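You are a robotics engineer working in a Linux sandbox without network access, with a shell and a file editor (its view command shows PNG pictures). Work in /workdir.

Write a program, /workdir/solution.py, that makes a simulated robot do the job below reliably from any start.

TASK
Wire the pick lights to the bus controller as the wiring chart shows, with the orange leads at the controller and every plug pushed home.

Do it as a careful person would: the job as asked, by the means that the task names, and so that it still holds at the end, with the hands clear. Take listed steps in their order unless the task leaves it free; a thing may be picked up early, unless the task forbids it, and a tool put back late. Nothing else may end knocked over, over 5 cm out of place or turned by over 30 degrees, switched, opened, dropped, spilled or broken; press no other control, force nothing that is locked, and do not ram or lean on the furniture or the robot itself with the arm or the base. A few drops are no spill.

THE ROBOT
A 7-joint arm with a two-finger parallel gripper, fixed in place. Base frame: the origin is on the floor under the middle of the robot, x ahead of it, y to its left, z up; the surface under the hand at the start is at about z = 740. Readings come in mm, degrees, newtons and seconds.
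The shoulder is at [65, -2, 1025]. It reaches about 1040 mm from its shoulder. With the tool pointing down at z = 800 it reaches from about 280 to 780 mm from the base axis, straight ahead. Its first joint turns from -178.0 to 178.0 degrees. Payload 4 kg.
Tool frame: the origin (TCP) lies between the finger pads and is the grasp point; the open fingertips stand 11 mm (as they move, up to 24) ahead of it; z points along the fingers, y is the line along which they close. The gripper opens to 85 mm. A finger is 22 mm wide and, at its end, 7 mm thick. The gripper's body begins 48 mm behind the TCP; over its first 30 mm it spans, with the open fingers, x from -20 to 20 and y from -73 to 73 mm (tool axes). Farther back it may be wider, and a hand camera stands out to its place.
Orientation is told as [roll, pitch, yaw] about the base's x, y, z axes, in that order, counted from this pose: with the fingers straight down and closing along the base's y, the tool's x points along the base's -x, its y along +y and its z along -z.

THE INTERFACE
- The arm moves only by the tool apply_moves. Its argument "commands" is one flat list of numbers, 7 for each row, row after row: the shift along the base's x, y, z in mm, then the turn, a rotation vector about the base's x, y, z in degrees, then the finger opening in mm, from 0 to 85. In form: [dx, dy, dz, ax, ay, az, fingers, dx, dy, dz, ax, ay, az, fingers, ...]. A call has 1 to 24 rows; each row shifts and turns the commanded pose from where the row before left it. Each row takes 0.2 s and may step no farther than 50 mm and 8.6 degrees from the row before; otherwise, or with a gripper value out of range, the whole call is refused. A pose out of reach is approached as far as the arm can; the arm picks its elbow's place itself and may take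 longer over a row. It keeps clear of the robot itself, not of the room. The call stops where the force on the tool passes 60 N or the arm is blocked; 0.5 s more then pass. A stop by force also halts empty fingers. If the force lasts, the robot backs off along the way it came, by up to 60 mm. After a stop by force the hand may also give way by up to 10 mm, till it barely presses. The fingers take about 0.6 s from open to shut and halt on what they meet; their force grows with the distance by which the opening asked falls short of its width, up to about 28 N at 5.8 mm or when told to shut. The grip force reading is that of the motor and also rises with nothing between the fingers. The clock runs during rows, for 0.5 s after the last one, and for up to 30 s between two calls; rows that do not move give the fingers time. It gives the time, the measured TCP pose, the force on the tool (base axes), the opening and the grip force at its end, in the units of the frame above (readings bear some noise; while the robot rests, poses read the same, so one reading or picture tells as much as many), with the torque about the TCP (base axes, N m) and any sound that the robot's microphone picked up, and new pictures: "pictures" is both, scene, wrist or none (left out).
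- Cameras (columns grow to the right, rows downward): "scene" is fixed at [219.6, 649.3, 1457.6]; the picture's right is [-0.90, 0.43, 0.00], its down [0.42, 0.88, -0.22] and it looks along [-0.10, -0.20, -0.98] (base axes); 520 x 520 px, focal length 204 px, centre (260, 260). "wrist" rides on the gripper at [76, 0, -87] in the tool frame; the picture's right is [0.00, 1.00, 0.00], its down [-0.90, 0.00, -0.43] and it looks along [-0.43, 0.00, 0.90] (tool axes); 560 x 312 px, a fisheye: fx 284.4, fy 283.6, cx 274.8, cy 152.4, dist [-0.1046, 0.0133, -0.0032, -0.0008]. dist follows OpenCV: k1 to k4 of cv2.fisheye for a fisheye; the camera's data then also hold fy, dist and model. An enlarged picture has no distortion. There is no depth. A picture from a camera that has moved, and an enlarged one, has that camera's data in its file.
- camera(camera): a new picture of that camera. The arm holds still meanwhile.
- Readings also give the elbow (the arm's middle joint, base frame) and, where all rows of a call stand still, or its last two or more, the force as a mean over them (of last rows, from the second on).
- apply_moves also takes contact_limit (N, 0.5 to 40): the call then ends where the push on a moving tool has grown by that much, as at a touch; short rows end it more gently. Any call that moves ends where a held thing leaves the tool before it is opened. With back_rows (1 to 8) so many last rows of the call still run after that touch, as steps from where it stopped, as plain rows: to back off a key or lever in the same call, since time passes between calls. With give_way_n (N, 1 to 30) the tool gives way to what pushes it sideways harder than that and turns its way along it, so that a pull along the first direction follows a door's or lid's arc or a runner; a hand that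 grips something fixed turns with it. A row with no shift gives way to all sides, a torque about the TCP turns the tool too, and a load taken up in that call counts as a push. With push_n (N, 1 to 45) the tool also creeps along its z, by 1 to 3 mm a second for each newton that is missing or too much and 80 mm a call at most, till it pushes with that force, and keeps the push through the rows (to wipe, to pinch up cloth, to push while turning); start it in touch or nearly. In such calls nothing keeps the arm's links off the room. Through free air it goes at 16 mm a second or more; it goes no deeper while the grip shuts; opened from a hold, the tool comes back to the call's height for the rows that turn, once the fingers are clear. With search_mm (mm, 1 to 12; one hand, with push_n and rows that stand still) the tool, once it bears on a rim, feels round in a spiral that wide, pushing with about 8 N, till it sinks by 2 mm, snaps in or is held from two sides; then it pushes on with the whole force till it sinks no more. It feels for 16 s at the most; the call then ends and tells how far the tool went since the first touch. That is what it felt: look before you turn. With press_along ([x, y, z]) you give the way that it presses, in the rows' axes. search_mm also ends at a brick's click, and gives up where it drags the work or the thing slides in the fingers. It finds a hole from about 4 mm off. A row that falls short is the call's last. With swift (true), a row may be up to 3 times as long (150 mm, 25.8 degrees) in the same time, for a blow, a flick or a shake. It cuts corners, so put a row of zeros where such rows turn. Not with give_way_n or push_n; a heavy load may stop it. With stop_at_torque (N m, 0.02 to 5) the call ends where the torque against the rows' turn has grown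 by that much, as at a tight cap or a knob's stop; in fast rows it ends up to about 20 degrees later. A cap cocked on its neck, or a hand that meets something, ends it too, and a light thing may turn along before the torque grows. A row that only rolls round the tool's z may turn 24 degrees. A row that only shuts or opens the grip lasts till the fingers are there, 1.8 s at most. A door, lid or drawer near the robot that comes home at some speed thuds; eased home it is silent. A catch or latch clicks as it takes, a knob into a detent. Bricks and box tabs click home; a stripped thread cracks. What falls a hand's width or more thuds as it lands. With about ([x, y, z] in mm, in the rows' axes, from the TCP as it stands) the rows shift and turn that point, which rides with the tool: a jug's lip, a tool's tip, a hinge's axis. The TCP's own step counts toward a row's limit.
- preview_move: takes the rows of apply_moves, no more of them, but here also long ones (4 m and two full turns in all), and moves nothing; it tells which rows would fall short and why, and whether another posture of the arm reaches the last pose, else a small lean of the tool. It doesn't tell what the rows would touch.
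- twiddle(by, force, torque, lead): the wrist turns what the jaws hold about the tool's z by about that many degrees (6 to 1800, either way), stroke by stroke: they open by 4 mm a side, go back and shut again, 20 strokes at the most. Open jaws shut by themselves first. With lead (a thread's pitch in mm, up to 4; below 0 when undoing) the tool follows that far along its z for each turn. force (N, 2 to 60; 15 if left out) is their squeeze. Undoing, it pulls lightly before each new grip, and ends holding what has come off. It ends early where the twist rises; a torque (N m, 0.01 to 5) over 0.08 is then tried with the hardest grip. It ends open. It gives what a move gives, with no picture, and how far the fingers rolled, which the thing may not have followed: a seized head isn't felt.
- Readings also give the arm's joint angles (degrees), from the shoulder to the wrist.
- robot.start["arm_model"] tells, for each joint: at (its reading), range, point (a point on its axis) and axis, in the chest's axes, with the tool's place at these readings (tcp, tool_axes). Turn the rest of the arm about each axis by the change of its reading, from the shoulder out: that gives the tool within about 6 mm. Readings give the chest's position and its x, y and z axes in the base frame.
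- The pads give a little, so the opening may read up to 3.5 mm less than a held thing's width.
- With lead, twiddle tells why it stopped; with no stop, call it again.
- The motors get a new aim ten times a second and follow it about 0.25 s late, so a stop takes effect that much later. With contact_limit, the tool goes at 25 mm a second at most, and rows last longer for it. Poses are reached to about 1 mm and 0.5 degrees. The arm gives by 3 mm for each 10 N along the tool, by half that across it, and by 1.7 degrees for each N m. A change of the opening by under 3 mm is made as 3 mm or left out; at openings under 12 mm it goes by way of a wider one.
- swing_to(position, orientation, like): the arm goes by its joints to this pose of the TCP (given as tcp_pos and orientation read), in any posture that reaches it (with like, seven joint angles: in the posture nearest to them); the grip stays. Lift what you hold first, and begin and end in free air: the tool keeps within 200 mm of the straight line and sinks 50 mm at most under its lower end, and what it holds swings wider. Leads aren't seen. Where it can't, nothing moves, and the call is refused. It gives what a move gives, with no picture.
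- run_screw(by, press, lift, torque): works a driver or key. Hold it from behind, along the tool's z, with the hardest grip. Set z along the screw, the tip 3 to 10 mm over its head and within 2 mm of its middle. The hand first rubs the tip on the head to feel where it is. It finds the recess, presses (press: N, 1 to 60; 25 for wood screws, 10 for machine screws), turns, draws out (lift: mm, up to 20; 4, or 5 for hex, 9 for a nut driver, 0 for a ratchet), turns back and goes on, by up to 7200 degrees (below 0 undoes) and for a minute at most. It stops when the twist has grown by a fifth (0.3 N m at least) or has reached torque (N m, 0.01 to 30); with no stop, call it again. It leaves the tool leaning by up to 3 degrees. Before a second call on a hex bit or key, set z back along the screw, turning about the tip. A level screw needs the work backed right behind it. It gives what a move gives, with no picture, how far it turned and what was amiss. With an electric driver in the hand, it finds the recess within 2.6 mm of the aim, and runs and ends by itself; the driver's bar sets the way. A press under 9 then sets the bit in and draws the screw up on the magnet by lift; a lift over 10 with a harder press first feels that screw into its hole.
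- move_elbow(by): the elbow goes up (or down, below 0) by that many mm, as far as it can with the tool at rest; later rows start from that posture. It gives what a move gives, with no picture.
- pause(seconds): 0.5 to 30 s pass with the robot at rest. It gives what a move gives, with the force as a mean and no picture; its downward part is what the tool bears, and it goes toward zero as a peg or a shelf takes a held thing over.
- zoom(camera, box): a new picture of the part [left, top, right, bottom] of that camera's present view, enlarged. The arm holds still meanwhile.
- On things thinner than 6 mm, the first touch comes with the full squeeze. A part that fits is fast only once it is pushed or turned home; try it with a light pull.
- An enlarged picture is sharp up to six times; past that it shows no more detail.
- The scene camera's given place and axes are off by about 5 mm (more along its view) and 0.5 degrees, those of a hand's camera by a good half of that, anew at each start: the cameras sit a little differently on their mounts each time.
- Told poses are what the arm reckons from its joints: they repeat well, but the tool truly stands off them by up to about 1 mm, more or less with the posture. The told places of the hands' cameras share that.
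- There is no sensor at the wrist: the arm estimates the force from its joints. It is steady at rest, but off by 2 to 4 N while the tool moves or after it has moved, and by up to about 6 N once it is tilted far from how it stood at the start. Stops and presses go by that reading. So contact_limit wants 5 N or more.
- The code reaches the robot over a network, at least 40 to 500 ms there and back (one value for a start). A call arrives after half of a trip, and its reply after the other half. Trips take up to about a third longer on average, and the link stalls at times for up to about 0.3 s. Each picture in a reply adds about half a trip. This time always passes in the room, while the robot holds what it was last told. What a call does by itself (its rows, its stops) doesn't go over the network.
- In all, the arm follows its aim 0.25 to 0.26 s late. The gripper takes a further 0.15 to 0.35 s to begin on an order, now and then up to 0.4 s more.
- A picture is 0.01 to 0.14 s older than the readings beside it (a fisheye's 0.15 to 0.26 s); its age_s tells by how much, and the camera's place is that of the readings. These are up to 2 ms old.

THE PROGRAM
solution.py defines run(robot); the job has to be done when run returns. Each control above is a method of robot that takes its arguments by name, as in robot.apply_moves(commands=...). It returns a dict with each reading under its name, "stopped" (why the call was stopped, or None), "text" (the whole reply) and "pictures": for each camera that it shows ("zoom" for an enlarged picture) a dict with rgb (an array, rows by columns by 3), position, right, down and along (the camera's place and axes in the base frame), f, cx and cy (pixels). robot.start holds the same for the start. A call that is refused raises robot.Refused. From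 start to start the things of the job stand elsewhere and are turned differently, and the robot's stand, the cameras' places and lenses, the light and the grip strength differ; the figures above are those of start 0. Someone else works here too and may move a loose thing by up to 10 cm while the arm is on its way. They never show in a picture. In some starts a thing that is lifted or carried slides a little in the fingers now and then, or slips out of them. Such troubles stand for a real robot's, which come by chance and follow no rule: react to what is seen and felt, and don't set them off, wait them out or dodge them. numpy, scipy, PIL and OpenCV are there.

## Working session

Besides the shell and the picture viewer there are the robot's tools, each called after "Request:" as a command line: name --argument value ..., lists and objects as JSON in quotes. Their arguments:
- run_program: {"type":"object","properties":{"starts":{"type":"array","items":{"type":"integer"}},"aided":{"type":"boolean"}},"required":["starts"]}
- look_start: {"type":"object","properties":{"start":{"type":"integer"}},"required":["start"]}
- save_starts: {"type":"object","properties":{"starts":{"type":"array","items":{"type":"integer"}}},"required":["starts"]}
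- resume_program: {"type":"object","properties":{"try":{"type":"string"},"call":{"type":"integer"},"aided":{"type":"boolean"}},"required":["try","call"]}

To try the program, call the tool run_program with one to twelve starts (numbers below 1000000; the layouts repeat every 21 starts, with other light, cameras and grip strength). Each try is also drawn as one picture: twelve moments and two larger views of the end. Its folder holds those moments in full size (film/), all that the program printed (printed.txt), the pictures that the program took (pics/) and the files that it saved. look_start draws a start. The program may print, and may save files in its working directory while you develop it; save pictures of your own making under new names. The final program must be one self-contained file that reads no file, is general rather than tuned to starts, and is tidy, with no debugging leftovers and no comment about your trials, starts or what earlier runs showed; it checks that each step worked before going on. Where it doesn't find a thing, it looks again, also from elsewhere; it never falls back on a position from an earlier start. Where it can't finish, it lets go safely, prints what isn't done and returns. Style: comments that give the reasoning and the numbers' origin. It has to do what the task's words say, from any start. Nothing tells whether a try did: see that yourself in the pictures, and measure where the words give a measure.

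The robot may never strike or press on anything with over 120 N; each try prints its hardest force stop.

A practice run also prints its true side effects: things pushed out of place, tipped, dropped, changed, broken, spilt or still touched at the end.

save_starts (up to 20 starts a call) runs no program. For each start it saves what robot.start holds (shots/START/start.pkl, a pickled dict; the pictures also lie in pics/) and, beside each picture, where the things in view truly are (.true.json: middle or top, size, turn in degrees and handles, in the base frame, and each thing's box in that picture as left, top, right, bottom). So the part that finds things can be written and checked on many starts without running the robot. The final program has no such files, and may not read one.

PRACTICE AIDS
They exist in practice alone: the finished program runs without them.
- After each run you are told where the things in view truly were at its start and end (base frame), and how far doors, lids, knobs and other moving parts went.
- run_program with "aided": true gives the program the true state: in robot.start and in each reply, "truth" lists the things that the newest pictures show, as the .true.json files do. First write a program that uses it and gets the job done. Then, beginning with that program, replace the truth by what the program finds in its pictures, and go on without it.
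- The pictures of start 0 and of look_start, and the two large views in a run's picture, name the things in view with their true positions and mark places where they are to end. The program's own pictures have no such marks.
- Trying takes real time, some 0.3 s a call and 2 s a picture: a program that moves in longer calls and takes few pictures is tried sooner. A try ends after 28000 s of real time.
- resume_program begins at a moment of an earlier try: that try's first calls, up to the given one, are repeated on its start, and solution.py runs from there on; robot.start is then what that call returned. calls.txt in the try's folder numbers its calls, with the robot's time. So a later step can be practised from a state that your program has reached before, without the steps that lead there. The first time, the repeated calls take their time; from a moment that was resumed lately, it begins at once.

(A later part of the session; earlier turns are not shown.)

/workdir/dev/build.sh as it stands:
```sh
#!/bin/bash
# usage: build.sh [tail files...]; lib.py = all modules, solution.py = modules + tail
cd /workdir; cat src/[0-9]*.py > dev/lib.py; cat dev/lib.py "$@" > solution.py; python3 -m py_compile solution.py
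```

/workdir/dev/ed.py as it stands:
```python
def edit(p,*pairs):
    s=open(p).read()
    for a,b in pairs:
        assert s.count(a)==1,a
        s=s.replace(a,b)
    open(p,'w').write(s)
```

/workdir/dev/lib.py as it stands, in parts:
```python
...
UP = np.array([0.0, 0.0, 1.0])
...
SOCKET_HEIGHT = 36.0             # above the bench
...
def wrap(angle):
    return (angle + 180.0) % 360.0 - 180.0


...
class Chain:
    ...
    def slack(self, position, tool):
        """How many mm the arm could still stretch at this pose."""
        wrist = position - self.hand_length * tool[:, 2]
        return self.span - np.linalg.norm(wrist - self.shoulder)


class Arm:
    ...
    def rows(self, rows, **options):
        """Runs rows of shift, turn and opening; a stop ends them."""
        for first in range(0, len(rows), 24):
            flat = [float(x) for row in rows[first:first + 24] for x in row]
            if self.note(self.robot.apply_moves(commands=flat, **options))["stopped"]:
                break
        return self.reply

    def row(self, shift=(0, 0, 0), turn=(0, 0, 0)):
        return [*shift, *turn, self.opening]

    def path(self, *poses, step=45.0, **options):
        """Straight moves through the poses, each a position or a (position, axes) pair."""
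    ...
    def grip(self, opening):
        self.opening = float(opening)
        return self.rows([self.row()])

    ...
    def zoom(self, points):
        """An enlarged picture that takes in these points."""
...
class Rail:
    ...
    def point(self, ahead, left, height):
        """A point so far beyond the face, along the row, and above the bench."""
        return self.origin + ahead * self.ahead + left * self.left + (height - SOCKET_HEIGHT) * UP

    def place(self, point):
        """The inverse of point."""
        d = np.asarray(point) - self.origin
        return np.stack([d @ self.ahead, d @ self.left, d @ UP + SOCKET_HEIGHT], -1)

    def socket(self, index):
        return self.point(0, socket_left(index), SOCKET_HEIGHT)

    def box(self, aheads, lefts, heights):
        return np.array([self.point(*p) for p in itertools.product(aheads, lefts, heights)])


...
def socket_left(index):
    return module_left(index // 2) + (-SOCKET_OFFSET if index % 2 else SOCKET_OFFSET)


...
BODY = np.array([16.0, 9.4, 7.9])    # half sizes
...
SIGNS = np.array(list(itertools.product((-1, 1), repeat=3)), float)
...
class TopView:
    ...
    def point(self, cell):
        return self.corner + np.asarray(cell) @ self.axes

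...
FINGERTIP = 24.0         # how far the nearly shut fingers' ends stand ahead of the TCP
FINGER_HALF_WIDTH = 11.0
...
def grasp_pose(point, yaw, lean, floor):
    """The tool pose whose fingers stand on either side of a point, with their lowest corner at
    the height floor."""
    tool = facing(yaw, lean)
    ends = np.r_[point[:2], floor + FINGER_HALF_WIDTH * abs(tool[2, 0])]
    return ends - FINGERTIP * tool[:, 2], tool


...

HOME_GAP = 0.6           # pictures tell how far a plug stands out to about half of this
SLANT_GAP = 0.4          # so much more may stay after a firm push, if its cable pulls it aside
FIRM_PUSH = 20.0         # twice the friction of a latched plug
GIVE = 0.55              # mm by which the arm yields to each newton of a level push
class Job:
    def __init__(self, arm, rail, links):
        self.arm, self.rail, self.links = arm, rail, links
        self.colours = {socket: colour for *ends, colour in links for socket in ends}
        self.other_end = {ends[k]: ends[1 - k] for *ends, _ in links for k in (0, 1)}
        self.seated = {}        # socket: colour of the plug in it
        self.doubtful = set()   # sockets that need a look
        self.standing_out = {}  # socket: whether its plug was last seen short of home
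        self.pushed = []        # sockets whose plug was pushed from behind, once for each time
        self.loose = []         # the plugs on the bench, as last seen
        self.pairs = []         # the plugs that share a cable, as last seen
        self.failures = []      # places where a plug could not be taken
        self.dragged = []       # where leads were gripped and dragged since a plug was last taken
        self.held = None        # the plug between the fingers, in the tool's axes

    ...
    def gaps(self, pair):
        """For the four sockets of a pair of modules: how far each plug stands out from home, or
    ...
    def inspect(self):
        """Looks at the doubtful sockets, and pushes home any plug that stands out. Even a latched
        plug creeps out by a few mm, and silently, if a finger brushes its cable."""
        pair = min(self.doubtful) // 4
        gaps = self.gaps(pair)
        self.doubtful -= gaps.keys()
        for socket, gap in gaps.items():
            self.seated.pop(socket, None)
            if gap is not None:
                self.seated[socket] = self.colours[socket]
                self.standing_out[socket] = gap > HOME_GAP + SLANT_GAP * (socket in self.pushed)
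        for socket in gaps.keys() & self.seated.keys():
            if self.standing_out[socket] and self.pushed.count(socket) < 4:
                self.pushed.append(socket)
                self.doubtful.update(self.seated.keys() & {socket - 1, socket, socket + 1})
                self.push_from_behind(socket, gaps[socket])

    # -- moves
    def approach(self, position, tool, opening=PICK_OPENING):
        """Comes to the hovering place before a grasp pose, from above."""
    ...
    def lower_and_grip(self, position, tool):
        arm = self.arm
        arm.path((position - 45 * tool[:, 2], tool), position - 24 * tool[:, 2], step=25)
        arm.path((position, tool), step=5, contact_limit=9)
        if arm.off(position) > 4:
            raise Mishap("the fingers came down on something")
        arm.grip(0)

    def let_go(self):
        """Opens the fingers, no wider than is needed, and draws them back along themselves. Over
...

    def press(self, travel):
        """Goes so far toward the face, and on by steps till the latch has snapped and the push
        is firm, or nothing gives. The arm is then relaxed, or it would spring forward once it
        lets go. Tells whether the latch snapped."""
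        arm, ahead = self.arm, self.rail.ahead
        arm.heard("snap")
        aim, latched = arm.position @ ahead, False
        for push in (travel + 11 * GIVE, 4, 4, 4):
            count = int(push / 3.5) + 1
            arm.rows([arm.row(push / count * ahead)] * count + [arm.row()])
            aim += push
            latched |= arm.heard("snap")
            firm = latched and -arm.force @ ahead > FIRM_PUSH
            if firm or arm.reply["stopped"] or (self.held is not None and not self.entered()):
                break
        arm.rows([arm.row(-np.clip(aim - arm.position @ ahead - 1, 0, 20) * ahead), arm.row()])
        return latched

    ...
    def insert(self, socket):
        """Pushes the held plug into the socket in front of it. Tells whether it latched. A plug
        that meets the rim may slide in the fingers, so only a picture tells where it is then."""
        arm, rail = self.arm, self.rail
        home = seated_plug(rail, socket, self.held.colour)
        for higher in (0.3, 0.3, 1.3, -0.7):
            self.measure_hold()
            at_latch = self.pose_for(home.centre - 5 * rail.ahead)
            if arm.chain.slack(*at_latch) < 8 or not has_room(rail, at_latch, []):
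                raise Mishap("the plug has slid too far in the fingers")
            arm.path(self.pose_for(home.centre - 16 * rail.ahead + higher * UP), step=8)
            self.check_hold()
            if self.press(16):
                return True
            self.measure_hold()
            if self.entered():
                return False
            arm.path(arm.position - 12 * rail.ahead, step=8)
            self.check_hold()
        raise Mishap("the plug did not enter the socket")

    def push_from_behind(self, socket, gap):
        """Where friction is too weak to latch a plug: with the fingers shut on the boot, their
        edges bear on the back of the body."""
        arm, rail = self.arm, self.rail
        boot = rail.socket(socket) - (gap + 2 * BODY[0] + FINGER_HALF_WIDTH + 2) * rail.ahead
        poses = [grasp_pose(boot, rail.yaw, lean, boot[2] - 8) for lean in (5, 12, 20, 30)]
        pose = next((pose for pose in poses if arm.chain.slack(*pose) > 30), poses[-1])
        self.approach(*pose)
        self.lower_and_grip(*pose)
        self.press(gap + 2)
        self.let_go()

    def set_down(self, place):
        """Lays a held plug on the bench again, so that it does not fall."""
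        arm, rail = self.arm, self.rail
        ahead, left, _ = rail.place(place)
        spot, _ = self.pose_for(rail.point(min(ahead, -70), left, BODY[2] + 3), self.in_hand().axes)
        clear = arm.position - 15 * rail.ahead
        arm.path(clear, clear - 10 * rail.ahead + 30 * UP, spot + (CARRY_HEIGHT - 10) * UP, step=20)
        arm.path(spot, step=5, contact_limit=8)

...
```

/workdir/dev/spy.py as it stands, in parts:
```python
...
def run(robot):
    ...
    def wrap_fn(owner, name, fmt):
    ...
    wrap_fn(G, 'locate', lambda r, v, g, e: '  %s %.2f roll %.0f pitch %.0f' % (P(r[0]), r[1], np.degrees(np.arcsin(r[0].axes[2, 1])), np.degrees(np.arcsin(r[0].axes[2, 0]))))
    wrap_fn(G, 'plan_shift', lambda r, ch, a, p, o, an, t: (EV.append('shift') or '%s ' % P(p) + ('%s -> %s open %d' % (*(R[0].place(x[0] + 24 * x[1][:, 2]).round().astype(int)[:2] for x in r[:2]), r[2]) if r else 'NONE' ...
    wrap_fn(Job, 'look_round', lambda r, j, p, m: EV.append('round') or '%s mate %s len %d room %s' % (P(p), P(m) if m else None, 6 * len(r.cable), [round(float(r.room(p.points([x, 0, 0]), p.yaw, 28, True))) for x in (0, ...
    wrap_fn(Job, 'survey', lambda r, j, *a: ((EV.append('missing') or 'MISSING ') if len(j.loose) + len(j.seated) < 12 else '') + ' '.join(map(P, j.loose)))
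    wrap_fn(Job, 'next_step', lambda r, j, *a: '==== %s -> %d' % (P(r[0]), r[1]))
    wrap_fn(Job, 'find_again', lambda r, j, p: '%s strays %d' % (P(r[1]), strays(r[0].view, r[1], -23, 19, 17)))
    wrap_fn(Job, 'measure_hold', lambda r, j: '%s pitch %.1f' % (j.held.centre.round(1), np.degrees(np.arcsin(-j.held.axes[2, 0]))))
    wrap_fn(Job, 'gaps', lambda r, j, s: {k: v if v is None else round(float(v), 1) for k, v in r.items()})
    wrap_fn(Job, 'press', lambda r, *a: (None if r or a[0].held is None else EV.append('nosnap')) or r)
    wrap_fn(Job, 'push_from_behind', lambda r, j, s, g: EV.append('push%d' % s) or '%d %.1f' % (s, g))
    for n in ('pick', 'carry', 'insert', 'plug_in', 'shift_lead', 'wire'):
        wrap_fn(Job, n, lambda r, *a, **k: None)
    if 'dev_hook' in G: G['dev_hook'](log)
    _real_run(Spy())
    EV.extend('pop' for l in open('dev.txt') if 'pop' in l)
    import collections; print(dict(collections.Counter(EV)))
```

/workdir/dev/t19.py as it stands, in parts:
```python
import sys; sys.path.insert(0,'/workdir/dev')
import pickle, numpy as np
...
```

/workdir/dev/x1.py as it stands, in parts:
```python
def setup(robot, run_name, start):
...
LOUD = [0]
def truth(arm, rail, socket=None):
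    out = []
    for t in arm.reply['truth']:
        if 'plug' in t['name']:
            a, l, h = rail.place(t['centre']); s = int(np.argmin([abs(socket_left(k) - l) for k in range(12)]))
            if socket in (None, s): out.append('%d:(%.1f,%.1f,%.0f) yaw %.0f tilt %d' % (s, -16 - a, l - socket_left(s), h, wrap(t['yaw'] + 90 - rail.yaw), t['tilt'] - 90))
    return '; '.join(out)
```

```bash
cd /workdir && cat > dev/x9.py <<'E'

def state(job, socket, tag):
    arm, rail = job.arm, job.rail
    g = job.gaps(socket // 4)
    view = arm.zoom(rail.box([-50, 0], [socket_left(socket) - 30, socket_left(socket) + 30], [SOCKET_HEIGHT]))
    print(tag, {k: v if v is None else round(float(v), 1) for k, v in g.items()}, truth(arm, rail, socket))

def body_push(job, socket, gap):
    arm, rail = job.arm, job.rail
    body = rail.socket(socket) - (gap + BODY[0] + 2) * rail.ahead
    pose = grasp_pose(body, rail.yaw, 12, body[2] - 6)
    job.approach(*pose); job.lower_and_grip(*pose)
    show(job)
    for push in (gap + 6, 4, 4):
        count = int(push / 3.5) + 1
        arm.rows([arm.row(push / count * rail.ahead)] * count + [arm.row()]); show(job)
    arm.rows([arm.row(-13 * rail.ahead), arm.row()]); show(job)
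    job.let_go()

def show(job):
    arm, rail = job.arm, job.rail
    print('   ', rail.place(arm.position + FINGERTIP * arm.tool[:, 2]).round(1), 'lean %.1f yaw %.1f' % (np.degrees(np.arcsin(arm.tool[:, 2] @ rail.ahead)), wrap(arm.reply['orientation'][2] - rail.yaw)), 'F', (arm.force @ np.array([rail.ahead, rail.left, UP]).T).round(), arm.width)

def boot_push(job, socket, gap, opening=0, pushes=(8, 4, 4, 4), gain=0, lean=5, depth=8):
    arm, rail = job.arm, job.rail
    boot = rail.socket(socket) - (gap + 2 * BODY[0] + FINGER_HALF_WIDTH + 2) * rail.ahead
    pose = grasp_pose(boot, rail.yaw, lean, boot[2] - depth)
    job.approach(*pose)
    position, tool = pose
    arm.path((position - 45 * tool[:, 2], tool), position - 24 * tool[:, 2], step=25)
    arm.path((position, tool), step=5, contact_limit=9)
    arm.grip(opening); show(job)
    start = aim = arm.position
    for push in (gap + pushes[0], *pushes[1:]):
        drift = arm.position - start; drift = drift - (drift @ rail.ahead) * rail.ahead
        shift = push * rail.ahead - gain * drift; aim = aim + shift
        count = int(push / 3.5) + 1
        arm.rows([arm.row(shift / count)] * count + [arm.row()]); show(job)
    arm.rows([arm.row(start + ((arm.position - start) @ rail.ahead + 1) * rail.ahead - aim), arm.row()]); show(job)
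    arm.opening = 0
    job.let_go()
E
cat > dev/x9a.py <<'E'

def run(robot):
    arm, rail, job = setup(robot, '032_start72', 72)
    state(job, 11, 'before')
    body_push(job, 11, 1.7); state(job, 11, 'body')
    boot_push(job, 11, 0.5); state(job, 11, 'boot')
    body_push(job, 11, 1); state(job, 11, 'body')
    boot_push(job, 11, 0.5, 14); state(job, 11, 'play')
    body_push(job, 11, 1); state(job, 11, 'body')
    boot_push(job, 11, 0.5, 0, gain=2); state(job, 11, 'feedback')
E
dev/build.sh dev/x1.py dev/x9.py dev/x9a.py
```

```text
(no output)
```

Request:
resume_program --try "032_start72" --call 346 --aided true

```text
start 72: the program ran to its end; ended at 695 s after 96 calls; force stops 0; side effects: none; picture: runs/034_start72/film.png
truly, at the start (base frame, mm): orange lead middle [-9.0, 674.0, 744.0]; orange plug middle [93.0, 731.0, 748.0], turned -77.0 degrees; orange plug middle [108.0, 666.0, 748.0], turned -77.0 degrees; teal lead middle [222.0, 404.0, 744.0]; teal plug middle [272.0, 510.0, 748.0], turned -42.0 degrees; teal plug middle [321.0, 466.0, 748.0], turned -41.0 degrees; teal lead middle [513.0, 159.0, 744.0]; teal plug middle [572.0, 260.0, 748.0], turned -46.0 degrees; teal plug middle [617.0, 213.0, 748.0], turned -46.0 degrees; teal lead middle [350.0, 155.0, 744.0]; teal plug middle [378.0, 269.0, 748.0], turned -31.0 degrees; teal plug middle [435.0, 235.0, 748.0], turned -31.0 degrees; teal lead middle [336.0, 285.0, 744.0]; teal plug middle [382.0, 390.0, 748.0], turned -36.0 degrees; teal plug middle [435.0, 351.0, 748.0], turned -36.0 degrees; orange lead middle [99.0, 501.0, 744.0]
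truly, at the end (base frame, mm): orange lead middle [218.0, 537.0, 760.0]; orange plug middle [242.0, 662.0, 776.0], turned -45.0 degrees; orange plug middle [351.0, 554.0, 776.0], turned -45.0 degrees; teal lead middle [302.0, 473.0, 761.0]; teal plug middle [280.0, 624.0, 776.0], turned -44.0 degrees; teal plug middle [454.0, 450.0, 776.0], turned -45.0 degrees; teal lead middle [466.0, 283.0, 760.0]; teal plug middle [525.0, 379.0, 776.0], turned -45.0 degrees; teal plug middle [563.0, 341.0, 776.0], turned -45.0 degrees; teal lead middle [364.0, 391.0, 759.0]; teal plug middle [383.0, 521.0, 776.0], turned -45.0 degrees; teal plug middle [492.0, 412.0, 776.0], turned -45.0 degrees; teal lead middle [442.0, 336.0, 757.0]; teal plug middle [422.0, 482.0, 776.0], turned -44.0 degrees; teal plug middle [596.0, 309.0, 775.0], turned -45.0 degrees; orange lead middle [201.0, 559.0, 759.0]
w -0.1 F [-25.   2.   8.] 18.9
    [ -18.6 -273.1   32.8] lean 10.2 yaw -0.1 F [-34.   2.  11.] 18.9
    [ -18.7 -273.1   32.3] lean 11.8 yaw -0.2 F [-7. -0.  3.] 18.9
body {8: 0.0, 9: 0.0, 10: -0.0, 11: 0.6} 11:(-1.3,-0.4,35) yaw -0 tilt 2
    [ -45.7 -273.5   29.6] lean 4.8 yaw 0.0 F [-1. -1.  0.] 10.2
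    [ -45.7 -273.5   29.4] lean 3.8 yaw 0.0 F [-20.   1.   5.] 10.2
    [ -45.8 -273.4   29.2] lean 3.1 yaw 0.2 F [-29.   2.   8.] 10.2
    [ -45.7 -273.4   29. ] lean 2.6 yaw 0.3 F [-33.   2.   9.] 10.2
    [ -45.7 -273.5   29.2] lean 1.8 yaw 0.4 F [-34.   4.   9.] 10.2
    [ -45.7 -273.2   28.8] lean 4.4 yaw 0.1 F [-7.  0.  0.] 10.2
boot {8: 0.0, 9: 0.0, 10: -0.1, 11: 0.8} 11:(0.1,-0.4,35) yaw -0 tilt 2
    [ -18.8 -272.9   32.9] lean 12.1 yaw -0.1 F [-1.  0.  0.] 19.2
    [ -18.7 -273.2   33.2] lean 11.2 yaw 0.1 F [-15.   2.   6.] 19.2
    [ -18.5 -273.2   33.5] lean 10.6 yaw 0.2 F [-24.   2.   8.] 19.2
    [ -18.5 -273.3   33.6] lean 10.1 yaw 0.2 F [-30.   3.  10.] 18.9
    [ -18.7 -273.2   33.1] lean 11.7 yaw 0.0 F [-4.  1.  1.] 18.9
body {8: 0.0, 9: -0.0, 10: 0.0, 11: 0.6} 11:(-1.3,-0.4,35) yaw -0 tilt 2
    [ -45.3 -273.    29.7] lean 5.0 yaw 0.2 F [-1. -1.  0.] 13.4
    [ -43.  -273.5   29.4] lean 4.0 yaw 0.1 F [-15.  -0.   2.] 14.1
    [ -42.9 -273.6   29.3] lean 3.4 yaw 0.1 F [-24.   0.   5.] 14.1
    [ -42.8 -273.6   29.3] lean 3.0 yaw 0.2 F [-30.   1.   7.] 14.1
    [ -42.8 -273.9   29.4] lean 2.3 yaw 0.2 F [-33.   2.   8.] 14.1
    [ -43.2 -273.6   29.4] lean 4.4 yaw 0.1 F [-6. -0. -0.] 14.1
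play {8: 0.0, 9: -0.0, 10: 0.0, 11: 0.7} 11:(-1.3,-0.4,35) yaw -0 tilt 2
    [ -18.4 -273.1   32.2] lean 11.9 yaw 0.1 F [-2. -1.  0.] 19.2
    [ -18.2 -273.3   32.6] lean 11.2 yaw 0.3 F [-16.   1.   6.] 19.2
    [ -18.1 -273.4   32.9] lean 10.6 yaw 0.2 F [-25.   1.   8.] 19.2
    [ -18.  -273.4   33. ] lean 10.1 yaw 0.2 F [-31.   1.  10.] 19.2
    [ -18.3 -273.2   32.5] lean 11.6 yaw 0.2 F [-5. -0.  2.] 18.9
body {8: 0.0, 9: 0.0, 10: -0.0, 11: 0.5} 11:(-1.3,-0.4,35) yaw -0 tilt 2
    [ -45.4 -272.5   29.2] lean 4.7 yaw -0.3 F [-1. -0. -1.] 10.2
    [ -45.3 -273.    28.8] lean 3.8 yaw -0.2 F [-18.   0.   3.] 10.2
    [ -45.3 -273.1   28.9] lean 3.2 yaw -0.2 F [-27.   1.   4.] 10.2
    [ -45.3 -273.1   28.9] lean 2.6 yaw -0.2 F [-32.   1.   4.] 10.2
    [ -45.3 -273.2   29.1] lean 1.9 yaw -0.1 F [-32.   2.   5.] 10.2
    [ -45.4 -273.2   28.6] lean 4.5 yaw -0.2 F [-6.  0.  0.] 10.2
feedback {8: 0.0, 9: 0.1, 10: -0.0, 11: 0.7} 11:(-1.3,-0.4,35) yaw -0 tilt 2
```

```bash
cd /workdir && head -22 runs/034_start72/printed.txt; grep -n -e '-> 11' -A24 runs/032_start72/dev.txt | cut -d' ' -f1-16 | tail -16;  dev/ev 032_start72 '^(plan_shift|next_step|MISHAP|look_round)'
```

```text
before {8: 0.0, 9: 0.0, 10: -0.0, 11: 1.8} 11:(0.1,1.1,35) yaw -3 tilt 3
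    [ -19.9 -273.1   32.1] lean 11.9 yaw -0.2 F [-2. -0.  0.] 18.9
    [ -18.8 -273.1   32.4] lean 11.3 yaw -0.2 F [-17.   1.   5.] 18.9
    [ -18.7 -273.1   32.6] lean 10.8 yaw -0.1 F [-25.   2.   8.] 18.9
    [ -18.6 -273.1   32.8] lean 10.2 yaw -0.1 F [-34.   2.  11.] 18.9
    [ -18.7 -273.1   32.3] lean 11.8 yaw -0.2 F [-7. -0.  3.] 18.9
body {8: 0.0, 9: 0.0, 10: -0.0, 11: 0.6} 11:(-1.3,-0.4,35) yaw -0 tilt 2
    [ -45.7 -273.5   29.6] lean 4.8 yaw 0.0 F [-1. -1.  0.] 10.2
    [ -45.7 -273.5   29.4] lean 3.8 yaw 0.0 F [-20.   1.   5.] 10.2
    [ -45.8 -273.4   29.2] lean 3.1 yaw 0.2 F [-29.   2.   8.] 10.2
    [ -45.7 -273.4   29. ] lean 2.6 yaw 0.3 F [-33.   2.   9.] 10.2
    [ -45.7 -273.5   29.2] lean 1.8 yaw 0.4 F [-34.   4.   9.] 10.2
    [ -45.7 -273.2   28.8] lean 4.4 yaw 0.1 F [-7.  0.  0.] 10.2
boot {8: 0.0, 9: 0.0, 10: -0.1, 11: 0.8} 11:(0.1,-0.4,35) yaw -0 tilt 2
    [ -18.8 -272.9   32.9] lean 12.1 yaw -0.1 F [-1.  0.  0.] 19.2
    [ -18.7 -273.2   33.2] lean 11.2 yaw 0.1 F [-15.   2.   6.] 19.2
    [ -18.5 -273.2   33.5] lean 10.6 yaw 0.2 F [-24.   2.   8.] 19.2
    [ -18.5 -273.3   33.6] lean 10.1 yaw 0.2 F [-30.   3.  10.] 18.9
    [ -18.7 -273.2   33.1] lean 11.7 yaw 0.0 F [-4.  1.  1.] 18.9
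body {8: 0.0, 9: -0.0, 10: 0.0, 11: 0.6} 11:(-1.3,-0.4,35) yaw -0 tilt 2
    [ -45.3 -273.    29.7] lean 5.0 yaw 0.2 F [-1. -1.  0.] 13.4
    [ -43.  -273.5   29.4] lean 4.0 yaw 0.1 F [-15.  -0.   2.] 14.1
154-   #114 t190 apply -93.0 -130.7 50.9 F -1 -1 -0 w 27.5 0.1
155-   #115 t192 apply -89.1 -132.4 28.5 F -0 0 -1 w 27.5 0.0
156-   #116 t193 apply -89.1 -132.4 28.7 F -0 0 -0 w 18.9 38.9
157-   #117 t195 apply -92.7 -130.1 91.0 F -1 -0 -0 w 18.9 39.0
158-   #118 t198 apply -69.4 -273.5 90.8 F -1 0 -0 w 18.9 38.8
159-   #119 t200 apply -44.8 -272.7 56.6 F -0 1 -0 w 18.9 38.4
160-   #120 zoom
161-measure_hold [-1.5  0.4 21.8] pitch -11.7 
162-   #121 t202 apply -37.9 -272.9 57.1 F -1 -0 -1 w 18.9 39.0
163-   #122 t204 apply -24.3 -273.4 57.3 F -19 2 5 w 18.9 38.7
164-   #123 t206 apply -20.4 -273.2 57.1 F -17 1 5 w 18.9 39.1
165-   #124 t207 apply -20.2 -273.2 57.2 F -26 1 8 w 18.9 38.8
166-   #125 t208 apply -20.6 -273.1 56.7 F -2 -0 -0 w 18.9 39.0
167-press True 
168-   #126 t209 apply -20.2 -273.1 57.1 F -2 -1 0 w 27.5 0.1
169-   #127 t211 apply -28.5 -273.8 97.1 F -1 -0 -1 w 27.5 0.1
#31 next_step ==== (-133,149,8|-16) -> 3 [1.7s]
#56 next_step ==== (-80,232,8|33) -> 0 [1.6s]
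#82 next_step ==== (-110,-65,8|8) -> 6 [1.2s]
#108 next_step ==== (-86,-135,8|-35) -> 11 [1.5s]
#134 next_step ==== (-103,96,8|4) -> 2 [1.0s]
#160 next_step ==== (-90,35,8|-40) -> 7 [0.9s]
#186 next_step ==== (-108,323,8|-32) -> 4 [0.6s]
#209 next_step ==== (-104,303,8|44) -> 1 
#233 next_step ==== (-198,-147,8|13) -> 5 
#255 next_step ==== (-163,-188,8|-77) -> 8 
#265 look_round (-162,-188,8|-76) mate (-16,27,36|0) len 360 room [0, 0, 0] [1.0s]
#265 plan_shift (-162,-188,8|-76) [-182 -115] -> [-259  -94] open 15 
#277 next_step ==== (-231,-153,8|-85) -> 8 
#300 next_step ==== (-68,-291,8|-1) -> 9 
#321 next_step ==== (-67,-346,8|-39) -> 10 
```

```bash
cd /workdir && python3 - <<'E'
import sys; sys.path.insert(0,'/workdir/dev')
from ed import edit
edit('dev/x9.py',('def body_push(job, socket, gap):','def body_push(job, socket, gap, lift=0):'),
('''    for push in (gap + 6, 4, 4):
        count = int(push / 3.5) + 1
        arm.rows([arm.row(push / count * rail.ahead)] * count + [arm.row()]); show(job)
    arm.rows([arm.row(-13 * rail.ahead), arm.row()]); show(job)''','''    if lift: arm.rows([arm.row(lift * UP), arm.row()]); show(job)
    for push in (gap + 6, 4):
        count = int(push / 3.5) + 1
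        arm.rows([arm.row(push / count * rail.ahead)] * count + [arm.row()])
    show(job)
    arm.rows([arm.row(-9 * rail.ahead - lift * UP), arm.row()])'''))
E
cat > dev/x9a.py <<'E'

def run(robot):
    arm, rail, job = setup(robot, '032_start64', 64)
    state(job, 0, 'before'); print(truth(arm, rail))
    body_push(job, 0, 1.5); state(job, 0, 'body')
    body_push(job, 0, 1, 2); state(job, 0, 'lift2')
    body_push(job, 0, 1, 4); state(job, 0, 'lift4')
    state(job, 4, 'before'); print(truth(arm, rail))
    body_push(job, 4, 1, 2); state(job, 4, 'lift2')
    body_push(job, 5, 0.5, 2); state(job, 5, 'lift2')
E
dev/build.sh dev/x1.py dev/x9.py dev/x9a.py
```

```text
(no output)
```

Request:
resume_program --try "032_start64" --call 503 --aided true

```text
start 64: the program ran to its end; ended at 856 s after 80 calls; force stops 0; side effects: none; picture: runs/035_start64/film.png
truly, at the start (base frame, mm): orange lead middle [62.0, 631.0, 744.0]; orange plug middle [131.0, 726.0, 748.0], turned -53.0 degrees; orange plug middle [171.0, 673.0, 748.0], turned -53.0 degrees; teal lead middle [219.0, 397.0, 744.0]; teal plug middle [293.0, 487.0, 748.0], turned -56.0 degrees; teal plug middle [330.0, 433.0, 748.0], turned -56.0 degrees; teal lead middle [610.0, 106.0, 744.0]; teal plug middle [611.0, 223.0, 748.0], turned -17.0 degrees; teal plug middle [674.0, 203.0, 748.0], turned -17.0 degrees; teal lead middle [460.0, 304.0, 744.0]; teal plug middle [554.0, 375.0, 748.0], turned -71.0 degrees; teal plug middle [576.0, 313.0, 748.0], turned -71.0 degrees; teal lead middle [294.0, 287.0, 744.0]; teal plug middle [362.0, 382.0, 748.0], turned -52.0 degrees; teal plug middle [402.0, 330.0, 748.0], turned -52.0 degrees; orange lead middle [260.0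, 515.0, 744.0]
truly, at the end (base frame, mm): orange lead middle [256.0, 568.0, 760.0]; orange plug middle [280.0, 695.0, 776.0], turned -45.0 degrees; orange plug middle [383.0, 592.0, 776.0], turned -45.0 degrees; teal lead middle [372.0, 472.0, 766.0]; teal plug middle [351.0, 624.0, 776.0], turned -45.0 degrees; teal plug middle [525.0, 450.0, 776.0], turned -45.0 degrees; teal lead middle [536.0, 283.0, 760.0]; teal plug middle [595.0, 380.0, 776.0], turned -45.0 degrees; teal plug middle [634.0, 341.0, 776.0], turned -45.0 degrees; teal lead middle [515.0, 332.0, 759.0]; teal plug middle [492.0, 483.0, 776.0], turned -44.0 degrees; teal plug middle [666.0, 309.0, 776.0], turned -46.0 degrees; teal lead middle [433.0, 392.0, 759.0]; teal plug middle [454.0, 521.0, 776.0], turned -45.0 degrees; teal plug middle [563.0, 412.0, 776.0], turned -45.0 degrees; orange lead middle [288.0, 538.0, 759.0]
before {0: 1.5, 1: 0.3, 2: -0.1, 3: 0.0} 0:(-0.1,-0.2,35) yaw -0 tilt 2
0:(-0.1,-0.2,35) yaw -0 tilt 2; 3:(-1.4,0.2,36) yaw -0 tilt 0; 2:(-1.4,-0.6,36) yaw -0 tilt -1; 7:(-1.3,-0.7,36) yaw -0 tilt 0; 9:(-1.2,0.4,36) yaw -0 tilt 0; 10:(-1.2,-0.8,36) yaw -0 tilt 0; 6:(-1.3,0.0,36) yaw 1 tilt 0; 11:(-1.1,-0.1,36) yaw -1 tilt 0; 5:(-1.3,-0.2,36) yaw -0 tilt 0; 8:(-1.2,-0.4,36) yaw -0 tilt 1
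    [-19.5 273.2  33. ] lean 11.9 yaw 0.3 F [ 0. -0.  2.] 19.2
    [-18.8 273.2  33.5] lean 10.8 yaw 0.4 F [-20.  -7.   9.] 19.2
body {0: 1.0, 1: 0.4, 2: -0.1, 3: 0.0} 0:(-1.5,-0.2,35) yaw -0 tilt 2
    [-19.  273.   32.5] lean 11.9 yaw 0.2 F [-0.  1.  4.] 19.2
    [-19.1 273.   32.5] lean 11.8 yaw 0.2 F [-0.  2.  3.] 19.2
    [-18.8 272.9  32.8] lean 10.7 yaw 0.2 F [-19.  -4.   8.] 18.9
lift2 {0: 1.0, 1: 0.4, 2: -0.0, 3: 0.0} 0:(-1.5,-0.2,35) yaw -0 tilt 1
    [-18.8 272.9  32.9] lean 12.0 yaw 0.1 F [-1.  3.  3.] 19.2
    [-18.9 272.8  33.1] lean 11.7 yaw 0.2 F [ 2.  4. -2.] 19.2
    [-18.8 273.4  33.6] lean 10.5 yaw 0.1 F [-20.  -5.   4.] 18.9
lift4 {0: 0.8, 1: 0.4, 2: 0.0, 3: -0.0} 0:(-1.5,-0.2,36) yaw -0 tilt 1
before {4: 1.2, 5: 0.3, 6: 0.0, 7: -0.1} 
0:(-1.5,-0.2,36) yaw -0 tilt 1; 3:(-1.4,0.2,36) yaw -0 tilt 0; 2:(-1.4,-0.6,36) yaw -0 tilt -1; 7:(-1.3,-0.7,36) yaw -0 tilt 0; 9:(-1.2,0.4,36) yaw -0 tilt 0; 10:(-1.2,-0.8,36) yaw -0 tilt 0; 6:(-1.3,0.0,36) yaw 1 tilt 0; 11:(-1.1,-0.1,36) yaw -1 tilt 0; 5:(-1.3,-0.2,36) yaw -0 tilt 0; 8:(-1.2,-0.4,36) yaw -0 tilt 1
    [-19.2  72.9  32.8] lean 12.0 yaw 0.3 F [-1. -0.  4.] 19.2
    [-19.2  72.8  33.1] lean 11.8 yaw 0.3 F [ 1. -0. -0.] 19.2
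    [-18.9  73.1  33.4] lean 10.5 yaw 0.2 F [-22.  -4.   6.] 18.9
lift2 {4: 1.1, 5: 0.4, 6: 0.0, 7: -0.2} 
    [-18.4  26.7  32.5] lean 12.2 yaw 0.1 F [1. 2. 4.] 18.9
    [-18.5  26.7  32.7] lean 12.0 yaw 0.2 F [ 2.  2. -1.] 18.9
    [-18.4  27.   32.9] lean 11.0 yaw 0.2 F [-19.  -0.   4.] 18.9
lift2 {4: 1.0, 5: 0.2, 6: 0.0, 7: -0.1} 5:(-1.3,-0.2,36) yaw -0 tilt 0
```

```bash
cd /workdir && cat > /tmp/e41.py <<'E'
import sys; sys.path.insert(0,'/workdir/dev')
from ed import edit
s=open('src/90_job.py').read()
old=s[s.index('    def push_from_behind'):s.index('    def set_down')]
edit('src/90_job.py',
('''HOME_GAP = 0.6           # pictures tell how far a plug stands out to about half of this
SLANT_GAP = 0.4          # so much more may stay after a firm push, if its cable pulls it aside
''','''HOME_GAP = 0.8           # pictures tell how far a plug stands out to a little less than this
SLANT_GAP = 0.4          # so much more may stay after a firm push, if its cable pulls it aside
LATCH_GAP = 5.0          # the latch takes hold so far from home
'''),
('''# sockets whose plug was pushed from behind, once for each time''','''# sockets whose plug was pushed again, once for each time'''),
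('''                self.pushed.append(socket)
                self.doubtful.update(self.seated.keys() & {socket - 1, socket, socket + 1})
                self.push_from_behind(socket, gaps[socket])
''','''                self.doubtful.update(self.seated.keys() & {socket - 1, socket, socket + 1})
                self.push_home(socket, gaps[socket])
'''),
('''    def press(self, travel):
''','''    def press(self, travel, latched=False):
'''),
('''        aim, latched = arm.position @ ahead, False
''','''        aim = arm.position @ ahead
'''),
('home.centre - 5 * rail.ahead','home.centre - LATCH_GAP * rail.ahead'),
(old,'''    def push_home(self, socket, gap):
        """Pushes a plug that stands out. It is held by its flanks, which squares it, and lifted a
        little against the sag from its cable. If the friction of that grip has proved too weak,
        the fingers shut on the boot instead, where their edges bear on the back of the body."""
        arm, rail = self.arm, self.rail
        by_boot = gap > (2 if socket in self.pushed else LATCH_GAP - 1.5)
        self.pushed.append(socket)
        behind, lower, leans = ((BODY[0] + FINGER_HALF_WIDTH, 8, (5, 12, 20, 30)) if by_boot
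                                else (0, 6, (12, 20, 30)))
        place = rail.socket(socket) - (gap + BODY[0] + behind + 2) * rail.ahead
        poses = [grasp_pose(place, rail.yaw, lean, place[2] - lower) for lean in leans]
        pose = next((pose for pose in poses if arm.chain.slack(*pose) > 30), poses[-1])
        self.approach(*pose)
        self.lower_and_grip(*pose)
        arm.path(arm.position + 2.5 * UP)
        self.press(gap + 2 * by_boot, latched=not by_boot)
        self.let_go()

'''))
edit('dev/spy.py',("wrap_fn(Job, 'push_from_behind'","wrap_fn(Job, 'push_home'"),("lambda r, *a: (None if r or a[0].held","lambda r, *a, **k: (None if r or a[0].held"))
E
python3 /tmp/e41.py && dev/build.sh dev/spy.py && awk 'length>100' dev/lib.py; dev/ev 032_start65 '^(plan_shift|next_step|MISHAP|look_round)|pop|thud' 60 | cut -c1-150;  dev/ev 032_start68 '^(plan_shift|next_step|MISHAP|look_round)|pop|thud' 70 | cut -c1-150
```

```text
#33 next_step ==== (-30,237,8|-37) -> 0 [1.6s]
#60 next_step ==== (-74,184,8|-19) -> 3 [1.5s]
#85 next_step ==== (-81,-12,8|10) -> 7 [1.3s]
#111 next_step ==== (-88,49,8|33) -> 2 [1.2s]
#137 next_step ==== (-40,-226,8|-5) -> 11 [0.9s]
#163 next_step ==== (-33,-163,8|11) -> 6 [0.8s]
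#188 next_step ==== (-172,-300,8|-27) -> 9 [0.6s]
#215 next_step ==== (-188,-357,8|-81) -> 10 [0.6s]
#242 next_step ==== (-204,57,8|-26) -> 8 
#266 next_step ==== (-152,90,8|71) -> 5 
#275 look_round (-152,89,8|70) mate (-16,-126,36|0) len 354 room [0, 0, 0] [1.0s]
#275 plan_shift (-152,89,8|70) [-182    7] -> [-278  -48] open 15 
#289 next_step ==== (-236,17,8|82) -> 5 
#295 MISHAP in carry the plug slipped out of the fingers
#306 next_step ==== (-191,14,8|63) -> 5 
#330 next_step ==== (3,325,8|-11) -> 4 
#339 look_round (3,324,8|-11) mate (16,390,8|-10) len 360 room [18, 19, 19] [1.1s]
#339 plan_shift (3,324,8|-11) [-35 333] -> [-113  351] open 15 
#351 next_step ==== (-73,326,8|-34) -> 4 
#372 next_step ==== (-78,292,8|50) -> 1 
#380 look_round (-79,291,8|50) mate (-16,72,36|0) len 354 room [0, 0, 0] [0.9s]
#380 plan_shift (-79,291,8|50) [-72 301] -> [-64 330] open 28 
#391 next_step ==== (-55,295,8|42) -> 1 
#399 look_round (-55,295,8|42) mate (-16,72,36|0) len 360 room [0, 0, 0] [0.9s]
#399 plan_shift (-55,295,8|42) [-144  209] -> [-170  184] open 15 
#399    #409 t592 apply -121.0 275.5 303.8 F -1 -0 0 w 56.0 0.1 J 53 53 -70 46 -126 -98 -51  heard: pop
#424 next_step ==== (-71,258,8|40) -> 1 [0.6s]
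#432 look_round (-71,258,8|41) mate (-16,72,36|0) len 354 room [0, 0, 0] [1.0s]
#432 plan_shift (-71,258,8|41) [-102  232] -> [-143  196] open 15 
#445 next_step ==== (-110,223,8|41) -> 1 [0.6s]
#468 next_step ==== (-69,129,8|-44) -> 3 
#473 MISHAP in pick a cable lies over the plug
#476 next_step ==== (-69,128,8|-44) -> 3 
#484 look_round (-69,128,8|-43) mate (-15,272,36|0) len 360 room [8, 1, 0] [1.0s]
#29 next_step ==== (-95,-30,8|0) -> 6 [1.5s]
#54 next_step ==== (-66,-115,8|-21) -> 11 [1.4s]
#62 look_round (-65,-114,8|-21) mate (-16,-27,36|0) len 354 room [0, 0, 0] [1.0s]
#62 plan_shift (-65,-114,8|-21) [-126  -92] -> [-200  -63] open 15 
#78 next_step ==== (-155,-119,8|-61) -> 11 [1.5s]
#104 next_step ==== (-98,6,8|3) -> 7 [1.2s]
#130 next_step ==== (-94,68,8|42) -> 2 [0.9s]
#156 next_step ==== (-49,265,8|29) -> 4 [0.7s]
#179 next_step ==== (-106,253,8|52) -> 1 [0.5s]
#202 next_step ==== (-86,-138,8|12) -> 5 
#228 next_step ==== (-20,-256,8|-54) -> 8 [0.6s]
#236 look_round (-20,-255,8|-55) mate (-16,27,36|0) len 360 room [0, 0, 0] [0.9s]
#236 plan_shift (-20,-255,8|-55) [ -51 -214] -> [ -84 -170] open 15 
#250 next_step ==== (-23,-240,8|-43) -> 8 
#258 look_round (-22,-240,8|-43) mate (-16,27,36|0) len 354 room [0, 0, 4] [0.9s]
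#258 plan_shift (-22,-240,8|-43) [ -60 -204] -> [ -86 -180] open 15 
#271 next_step ==== (-23,-240,8|-43) -> 8 
#279 look_round (-23,-238,8|-43) mate (-16,27,36|0) len 354 room [0, 1, 6] [1.0s]
#279 plan_shift (-23,-238,8|-43) [ -71 -196] -> [ -97 -173] open 15 
#292 next_step ==== (-23,-239,8|-42) -> 8 
#300 look_round (-23,-238,8|-42) mate (-16,27,36|0) len 354 room [0, 1, 6] [0.9s]
#300 plan_shift (-23,-238,8|-42) [ -81 -188] -> [-107 -165] open 15 
#313 next_step ==== (-24,-238,8|-42) -> 8 
#321 look_round (-23,-237,8|-42) mate (-16,27,36|0) len 354 room [0, 1, 6] [1.0s]
#321 plan_shift (-23,-237,8|-42) [ -90 -180] -> [-116 -157] open 15 
#334 next_step ==== (-24,-230,8|-37) -> 8 
#343 look_round (-24,-229,8|-38) mate (-16,27,36|0) len 354 room [2, 8, 13] [1.0s]
#343 plan_shift (-24,-229,8|-38) [ -34 -222] -> [ -73 -183] open 28 
#356 next_step ==== (-23,-245,8|-45) -> 8 
#365 look_round (-21,-244,8|-45) mate (-16,27,36|0) len 354 room [0, 0, 4] [1.0s]
#365 plan_shift (-21,-244,8|-45) [-103 -167] -> [-128 -143] open 15 
#378 next_step ==== (-23,-240,8|-41) -> 8 
#386 look_round (-23,-239,8|-42) mate (-16,27,36|0) len 354 room [0, 3, 7] [1.0s]
#386 plan_shift (-23,-239,8|-42) [ -54 -213] -> [ -80 -190] open 15 
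#399 next_step ==== (-23,-242,8|-43) -> 8 
#408 look_round (-23,-241,8|-43) mate (-16,27,36|0) len 354 room [0, 1, 5] [0.9s]
#408 plan_shift (-23,-241,8|-43) [-116 -159] -> [-132 -128] open 15 
#408    #418 t631 apply -118.3 -272.2 302.9 F -1 0 0 w 56.4 0.1 J -3 52 -71 49 -129 -96 0  heard: pop
#437 next_step ==== (-162,-49,8|74) -> 6 [0.5s]
#464 next_step ==== (-33,-236,8|-45) -> 8 [0.6s]
#473 look_round (-33,-235,8|-45) mate (-16,27,36|0) len 354 room [4, 10, 14] [1.0s]
#473 plan_shift (-33,-235,8|-45) [ -41 -227] -> [ -80 -188] open 28 
#487 next_step ==== (-66,-194,8|-35) -> 8 
#510 next_step ==== (-215,-286,8|-6) -> 9 
#534 next_step ==== (-200,-354,8|-84) -> 10 
#558 next_step ==== (-26,392,8|-33) -> 3 
#580 next_step ==== (-88,312,8|48) -> 0 
#592 MISHAP in insert the plug has slid too far in the fingers
#603 next_step ==== (-88,315,8|45) -> 0 
#611 look_round (-88,314,8|45) mate (-15,127,36|0) len 354 room [64, 60, 57] [1.0s]
```

```bash
cd /workdir && sed -n '/#409 t/,/#419 /p' runs/032_start68/dev.txt | cut -d' ' -f1-16; sed -n '/#400 t/,/#410 /p' runs/032_start65/dev.txt | cut -d' ' -f1-16;  sed -n '/#259 t/,/#269 /p' runs/032_start68/dev.txt | cut -d' ' -f1-16; python3 dev/mos.py 0.62 3 032_start68:230,252,402,419 032_start65:393,410
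```

```text
   #409 t616 apply -116.1 -158.0 149.6 F -2 1 -2 w 14.9 0.0
   #410 t617 apply -115.9 -158.6 99.7 F -1 -2 0 w 14.9 0.0
   #411 t618 apply -116.2 -158.6 48.8 F -2 -0 -1 w 14.9 0.0
   #412 t620 apply -115.3 -159.3 24.3 F -3 0 2 w 14.9 0.0
   #413 t622 apply -115.3 -159.5 24.4 F -3 -0 2 w 4.1 37.9
   #414 t625 apply -132.8 -127.9 27.3 F -3 0 1 w 3.6 38.6
   #415 t626 apply -132.7 -127.7 27.4 F -2 1 1 w 14.9 0.0
   #416 t627 apply -132.8 -127.6 67.5 F -1 0 -2 w 14.9 0.0
   #417 t629 apply -128.7 -124.9 131.6 F 9 3 -9 w 55.7 0.0
   #418 t631 apply -118.3 -272.2 302.9 F -1 0 0 w 56.4 0.1
   #419 zoom
   #400 t576 apply -144.6 208.2 150.9 F -1 0 -0 w 14.3 0.1
   #401 t577 apply -143.7 208.9 99.3 F -0 0 1 w 14.3 0.0
   #402 t578 apply -144.9 208.5 48.4 F -0 1 0 w 14.3 0.1
   #403 t580 apply -144.9 209.3 23.9 F -1 -0 0 w 14.3 0.0
   #404 t582 apply -144.7 208.9 24.1 F -0 -1 0 w 3.9 34.9
   #405 t586 apply -170.2 184.3 27.4 F 0 -0 0 w 3.9 34.8
   #406 t587 apply -170.1 184.3 27.5 F 0 -0 0 w 14.8 0.0
   #407 t588 apply -169.8 184.3 67.1 F -1 -1 -0 w 14.8 0.0
   #408 t590 apply -162.3 179.5 131.3 F 15 -4 -10 w 54.9 0.0
   #409 t592 apply -121.0 275.5 303.8 F -1 -0 0 w 56.0 0.1
   #410 zoom
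   #259 t375 apply -77.2 -191.7 150.3 F -3 -0 -0 w 14.4 0.1
   #260 t376 apply -75.8 -191.1 99.4 F 0 -1 -0 w 14.4 0.0
   #261 t378 apply -69.0 -198.3 50.3 F -2 -2 -1 w 14.4 0.1
   #262 t379 apply -63.9 -201.4 26.5 F -2 -1 0 w 14.4 0.1
   #263 t380 apply -63.8 -201.4 26.5 F -2 -2 -1 w 3.6 39.3
   #264 t384 apply -90.3 -177.9 28.7 F -2 -1 -1 w 3.6 38.8
   #265 t385 apply -90.4 -177.8 28.7 F -2 -1 -1 w 15.6 0.0
   #266 t386 apply -96.6 -172.8 68.6 F -2 0 -1 w 15.6 0.1
   #267 t388 apply -107.8 -164.1 135.6 F -1 -0 -1 w 55.9 0.1
   #268 t390 apply -112.8 -269.4 298.9 F -1 1 -3 w 55.9 0.1
   #269 zoom
```

View /workdir/v/a.png

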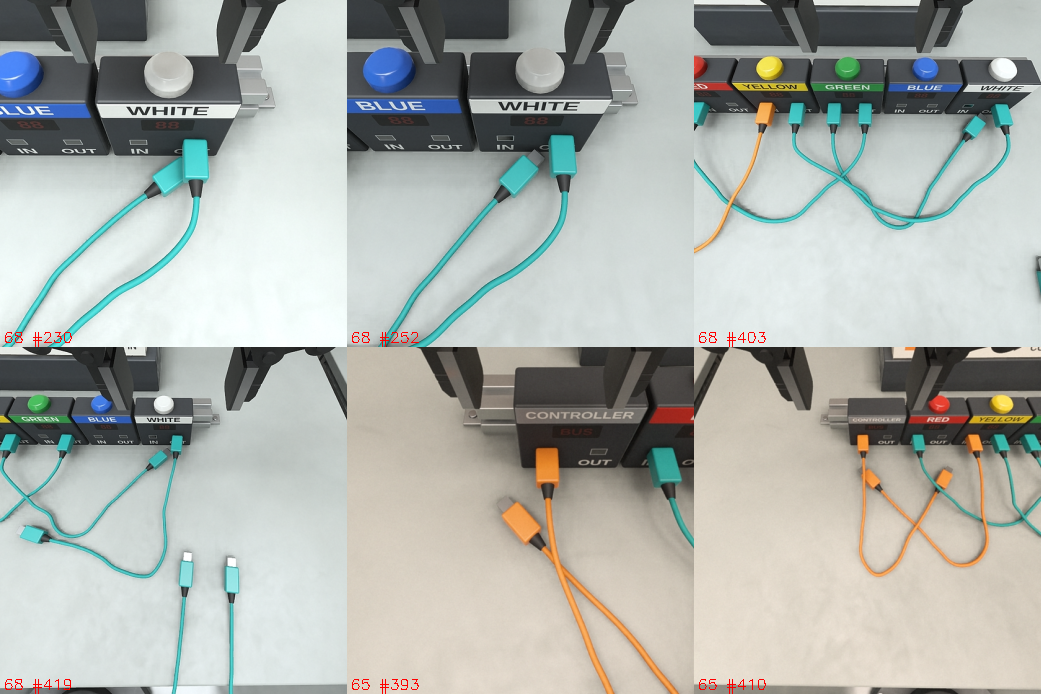

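```bash
cd /workdir && cat > dev/x9a.py <<'E'

def snap(arm, name):
    p = arm.robot.camera(camera='wrist')['pictures']['wrist']
    v = arm.zoom(arm.position + arm.tool @ np.array([0, 0, 10]) + SIGNS * [70, 70, 0])
    cv2.imwrite('s_%s.png' % name, np.ascontiguousarray(v.picture['rgb'][::-1, ::-1, ::-1]))

def run(robot):
    arm, rail, job = setup(robot, '032_start68', 68)
    LOUD[0] = 1
    arm.opening = 0
    snap(arm, 'a')
    arm.path((arm.position + 5 * UP), rail.point(-132.8, -127.9, 27.3), step=3.5)
    snap(arm, 'b')
    arm.grip(15); snap(arm, 'c')
    arm.path(arm.position + 40 * UP, step=20); snap(arm, 'd')
    arm.path(arm.position + 68 * UP, step=20); snap(arm, 'e')
E
sed -i 's/^def run(robot):$/def run(robot):/' dev/x9a.py; dev/build.sh dev/x1.py dev/x9a.py; sed -n '412,418p' runs/032_start68/calls.txt; ls runs/032_start68 runs/032_start68/film | head -30
```

```text
412 620.3 s apply_moves
413 621.5 s apply_moves
414 624.8 s apply_moves
415 626.0 s apply_moves
416 627.4 s apply_moves
417 629.0 s apply_moves
418 630.8 s apply_moves
runs/032_start68:
cal.pkl
calls.txt
dev.txt
film
film.png
pics
printed.txt
solution.py

runs/032_start68/film:
00_0s.png
01_43s.png
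02_83s.png
03_110s.png
04_159s.png
05_228s.png
06_316s.png
07_433s.png
08_598s.png
09_701s.png
10_819s.png
11_947s.png
```

```bash
cd /workdir && python3 - <<'E'
s=open('dev/x9a.py').read()
s=s[:s.index('    arm.opening = 0')]+'''    arm.opening = 0
    snap(arm, 'b')
    arm.grip(15); snap(arm, 'c')
    arm.path(arm.position + 40 * UP, step=20); snap(arm, 'd')
    arm.path(arm.position + 68 * UP, step=20); snap(arm, 'e')
'''
open('dev/x9a.py','w').write(s)
E
dev/build.sh dev/x1.py dev/x9a.py
```

```text
(no output)
```

Request:
resume_program --try "032_start68" --call 414

```text
start 68: the program ran to its end; ended at 630 s after 11 calls; force stops 0; side effects: pl teal4 lead is still touched; picture: runs/036_start68/film.png
truly, at the start (base frame, mm): orange lead middle [106.0, 746.0, 744.0]; orange plug middle [210.0, 801.0, 748.0], turned -79.0 degrees; orange plug middle [223.0, 736.0, 748.0], turned -79.0 degrees; teal lead middle [346.0, 349.0, 744.0]; teal plug middle [395.0, 456.0, 748.0], turned -41.0 degrees; teal plug middle [445.0, 412.0, 748.0], turned -41.0 degrees; teal lead middle [503.0, 27.0, 742.0]; teal plug middle [570.0, 123.0, 748.0], turned -51.0 degrees; teal plug middle [611.0, 71.0, 748.0], turned -51.0 degrees; teal lead middle [518.0, 208.0, 744.0]; teal plug middle [555.0, 319.0, 748.0], turned -35.0 degrees; teal plug middle [609.0, 281.0, 748.0], turned -35.0 degrees; teal lead middle [418.0, 285.0, 744.0]; teal plug middle [474.0, 388.0, 748.0], turned -45.0 degrees; teal plug middle [521.0, 341.0, 748.0], turned -45.0 degrees; orange lead middle [235.0, 530.0, 744.0]
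truly, at the end (base frame, mm): orange plug middle [223.0, 736.0, 748.0], turned -79.0 degrees; teal lead middle [415.0, 437.0, 782.0]; teal plug middle [386.0, 588.0, 776.0], turned -44.0 degrees; teal plug middle [560.0, 415.0, 776.0], turned -45.0 degrees; teal lead middle [503.0, 27.0, 742.0]; teal plug middle [570.0, 123.0, 748.0], turned -51.0 degrees; teal plug middle [611.0, 71.0, 748.0], turned -51.0 degrees; teal lead middle [537.0, 344.0, 790.0]; teal plug middle [490.0, 485.0, 776.0], turned -44.0 degrees; teal plug middle [696.0, 274.0, 751.0], turned -106.0 degrees; teal lead middle [550.0, 304.0, 815.0]; teal plug middle [529.0, 445.0, 777.0], turned -38.0 degrees; teal plug middle [699.0, 275.0, 777.0], turned -53.0 degrees; orange lead middle [327.0, 496.0, 767.0]; orange plug middle [348.0, 627.0, 776.0], turned -45.0 degrees; orange plug middle [457.0, 518.0, 776.0], turned -45.0 degrees
  t626 [-132.9 -127.7   27.6] F [-2.  1.  0.] w 14.9 None []
  t628 [-132.4 -127.6   67.1] F [-2.  1. -1.] w 14.9 None []
  t630 [-131.5 -128.2  134.1] F [ 3. -0. -8.] w 14.9 None []
```

```bash
cd /workdir && python3 - <<'E'
import cv2,numpy as np
ims=[cv2.imread('runs/036_start68/s_%s.png'%k) for k in 'bcde']
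ims=[cv2.resize(i,None,fx=600/i.shape[1],fy=600/i.shape[1]) for i in ims]
cv2.imwrite('v/a.png',np.vstack([np.hstack(ims[:2]),np.hstack(ims[2:])]))
E
```

```text
(no output)
```

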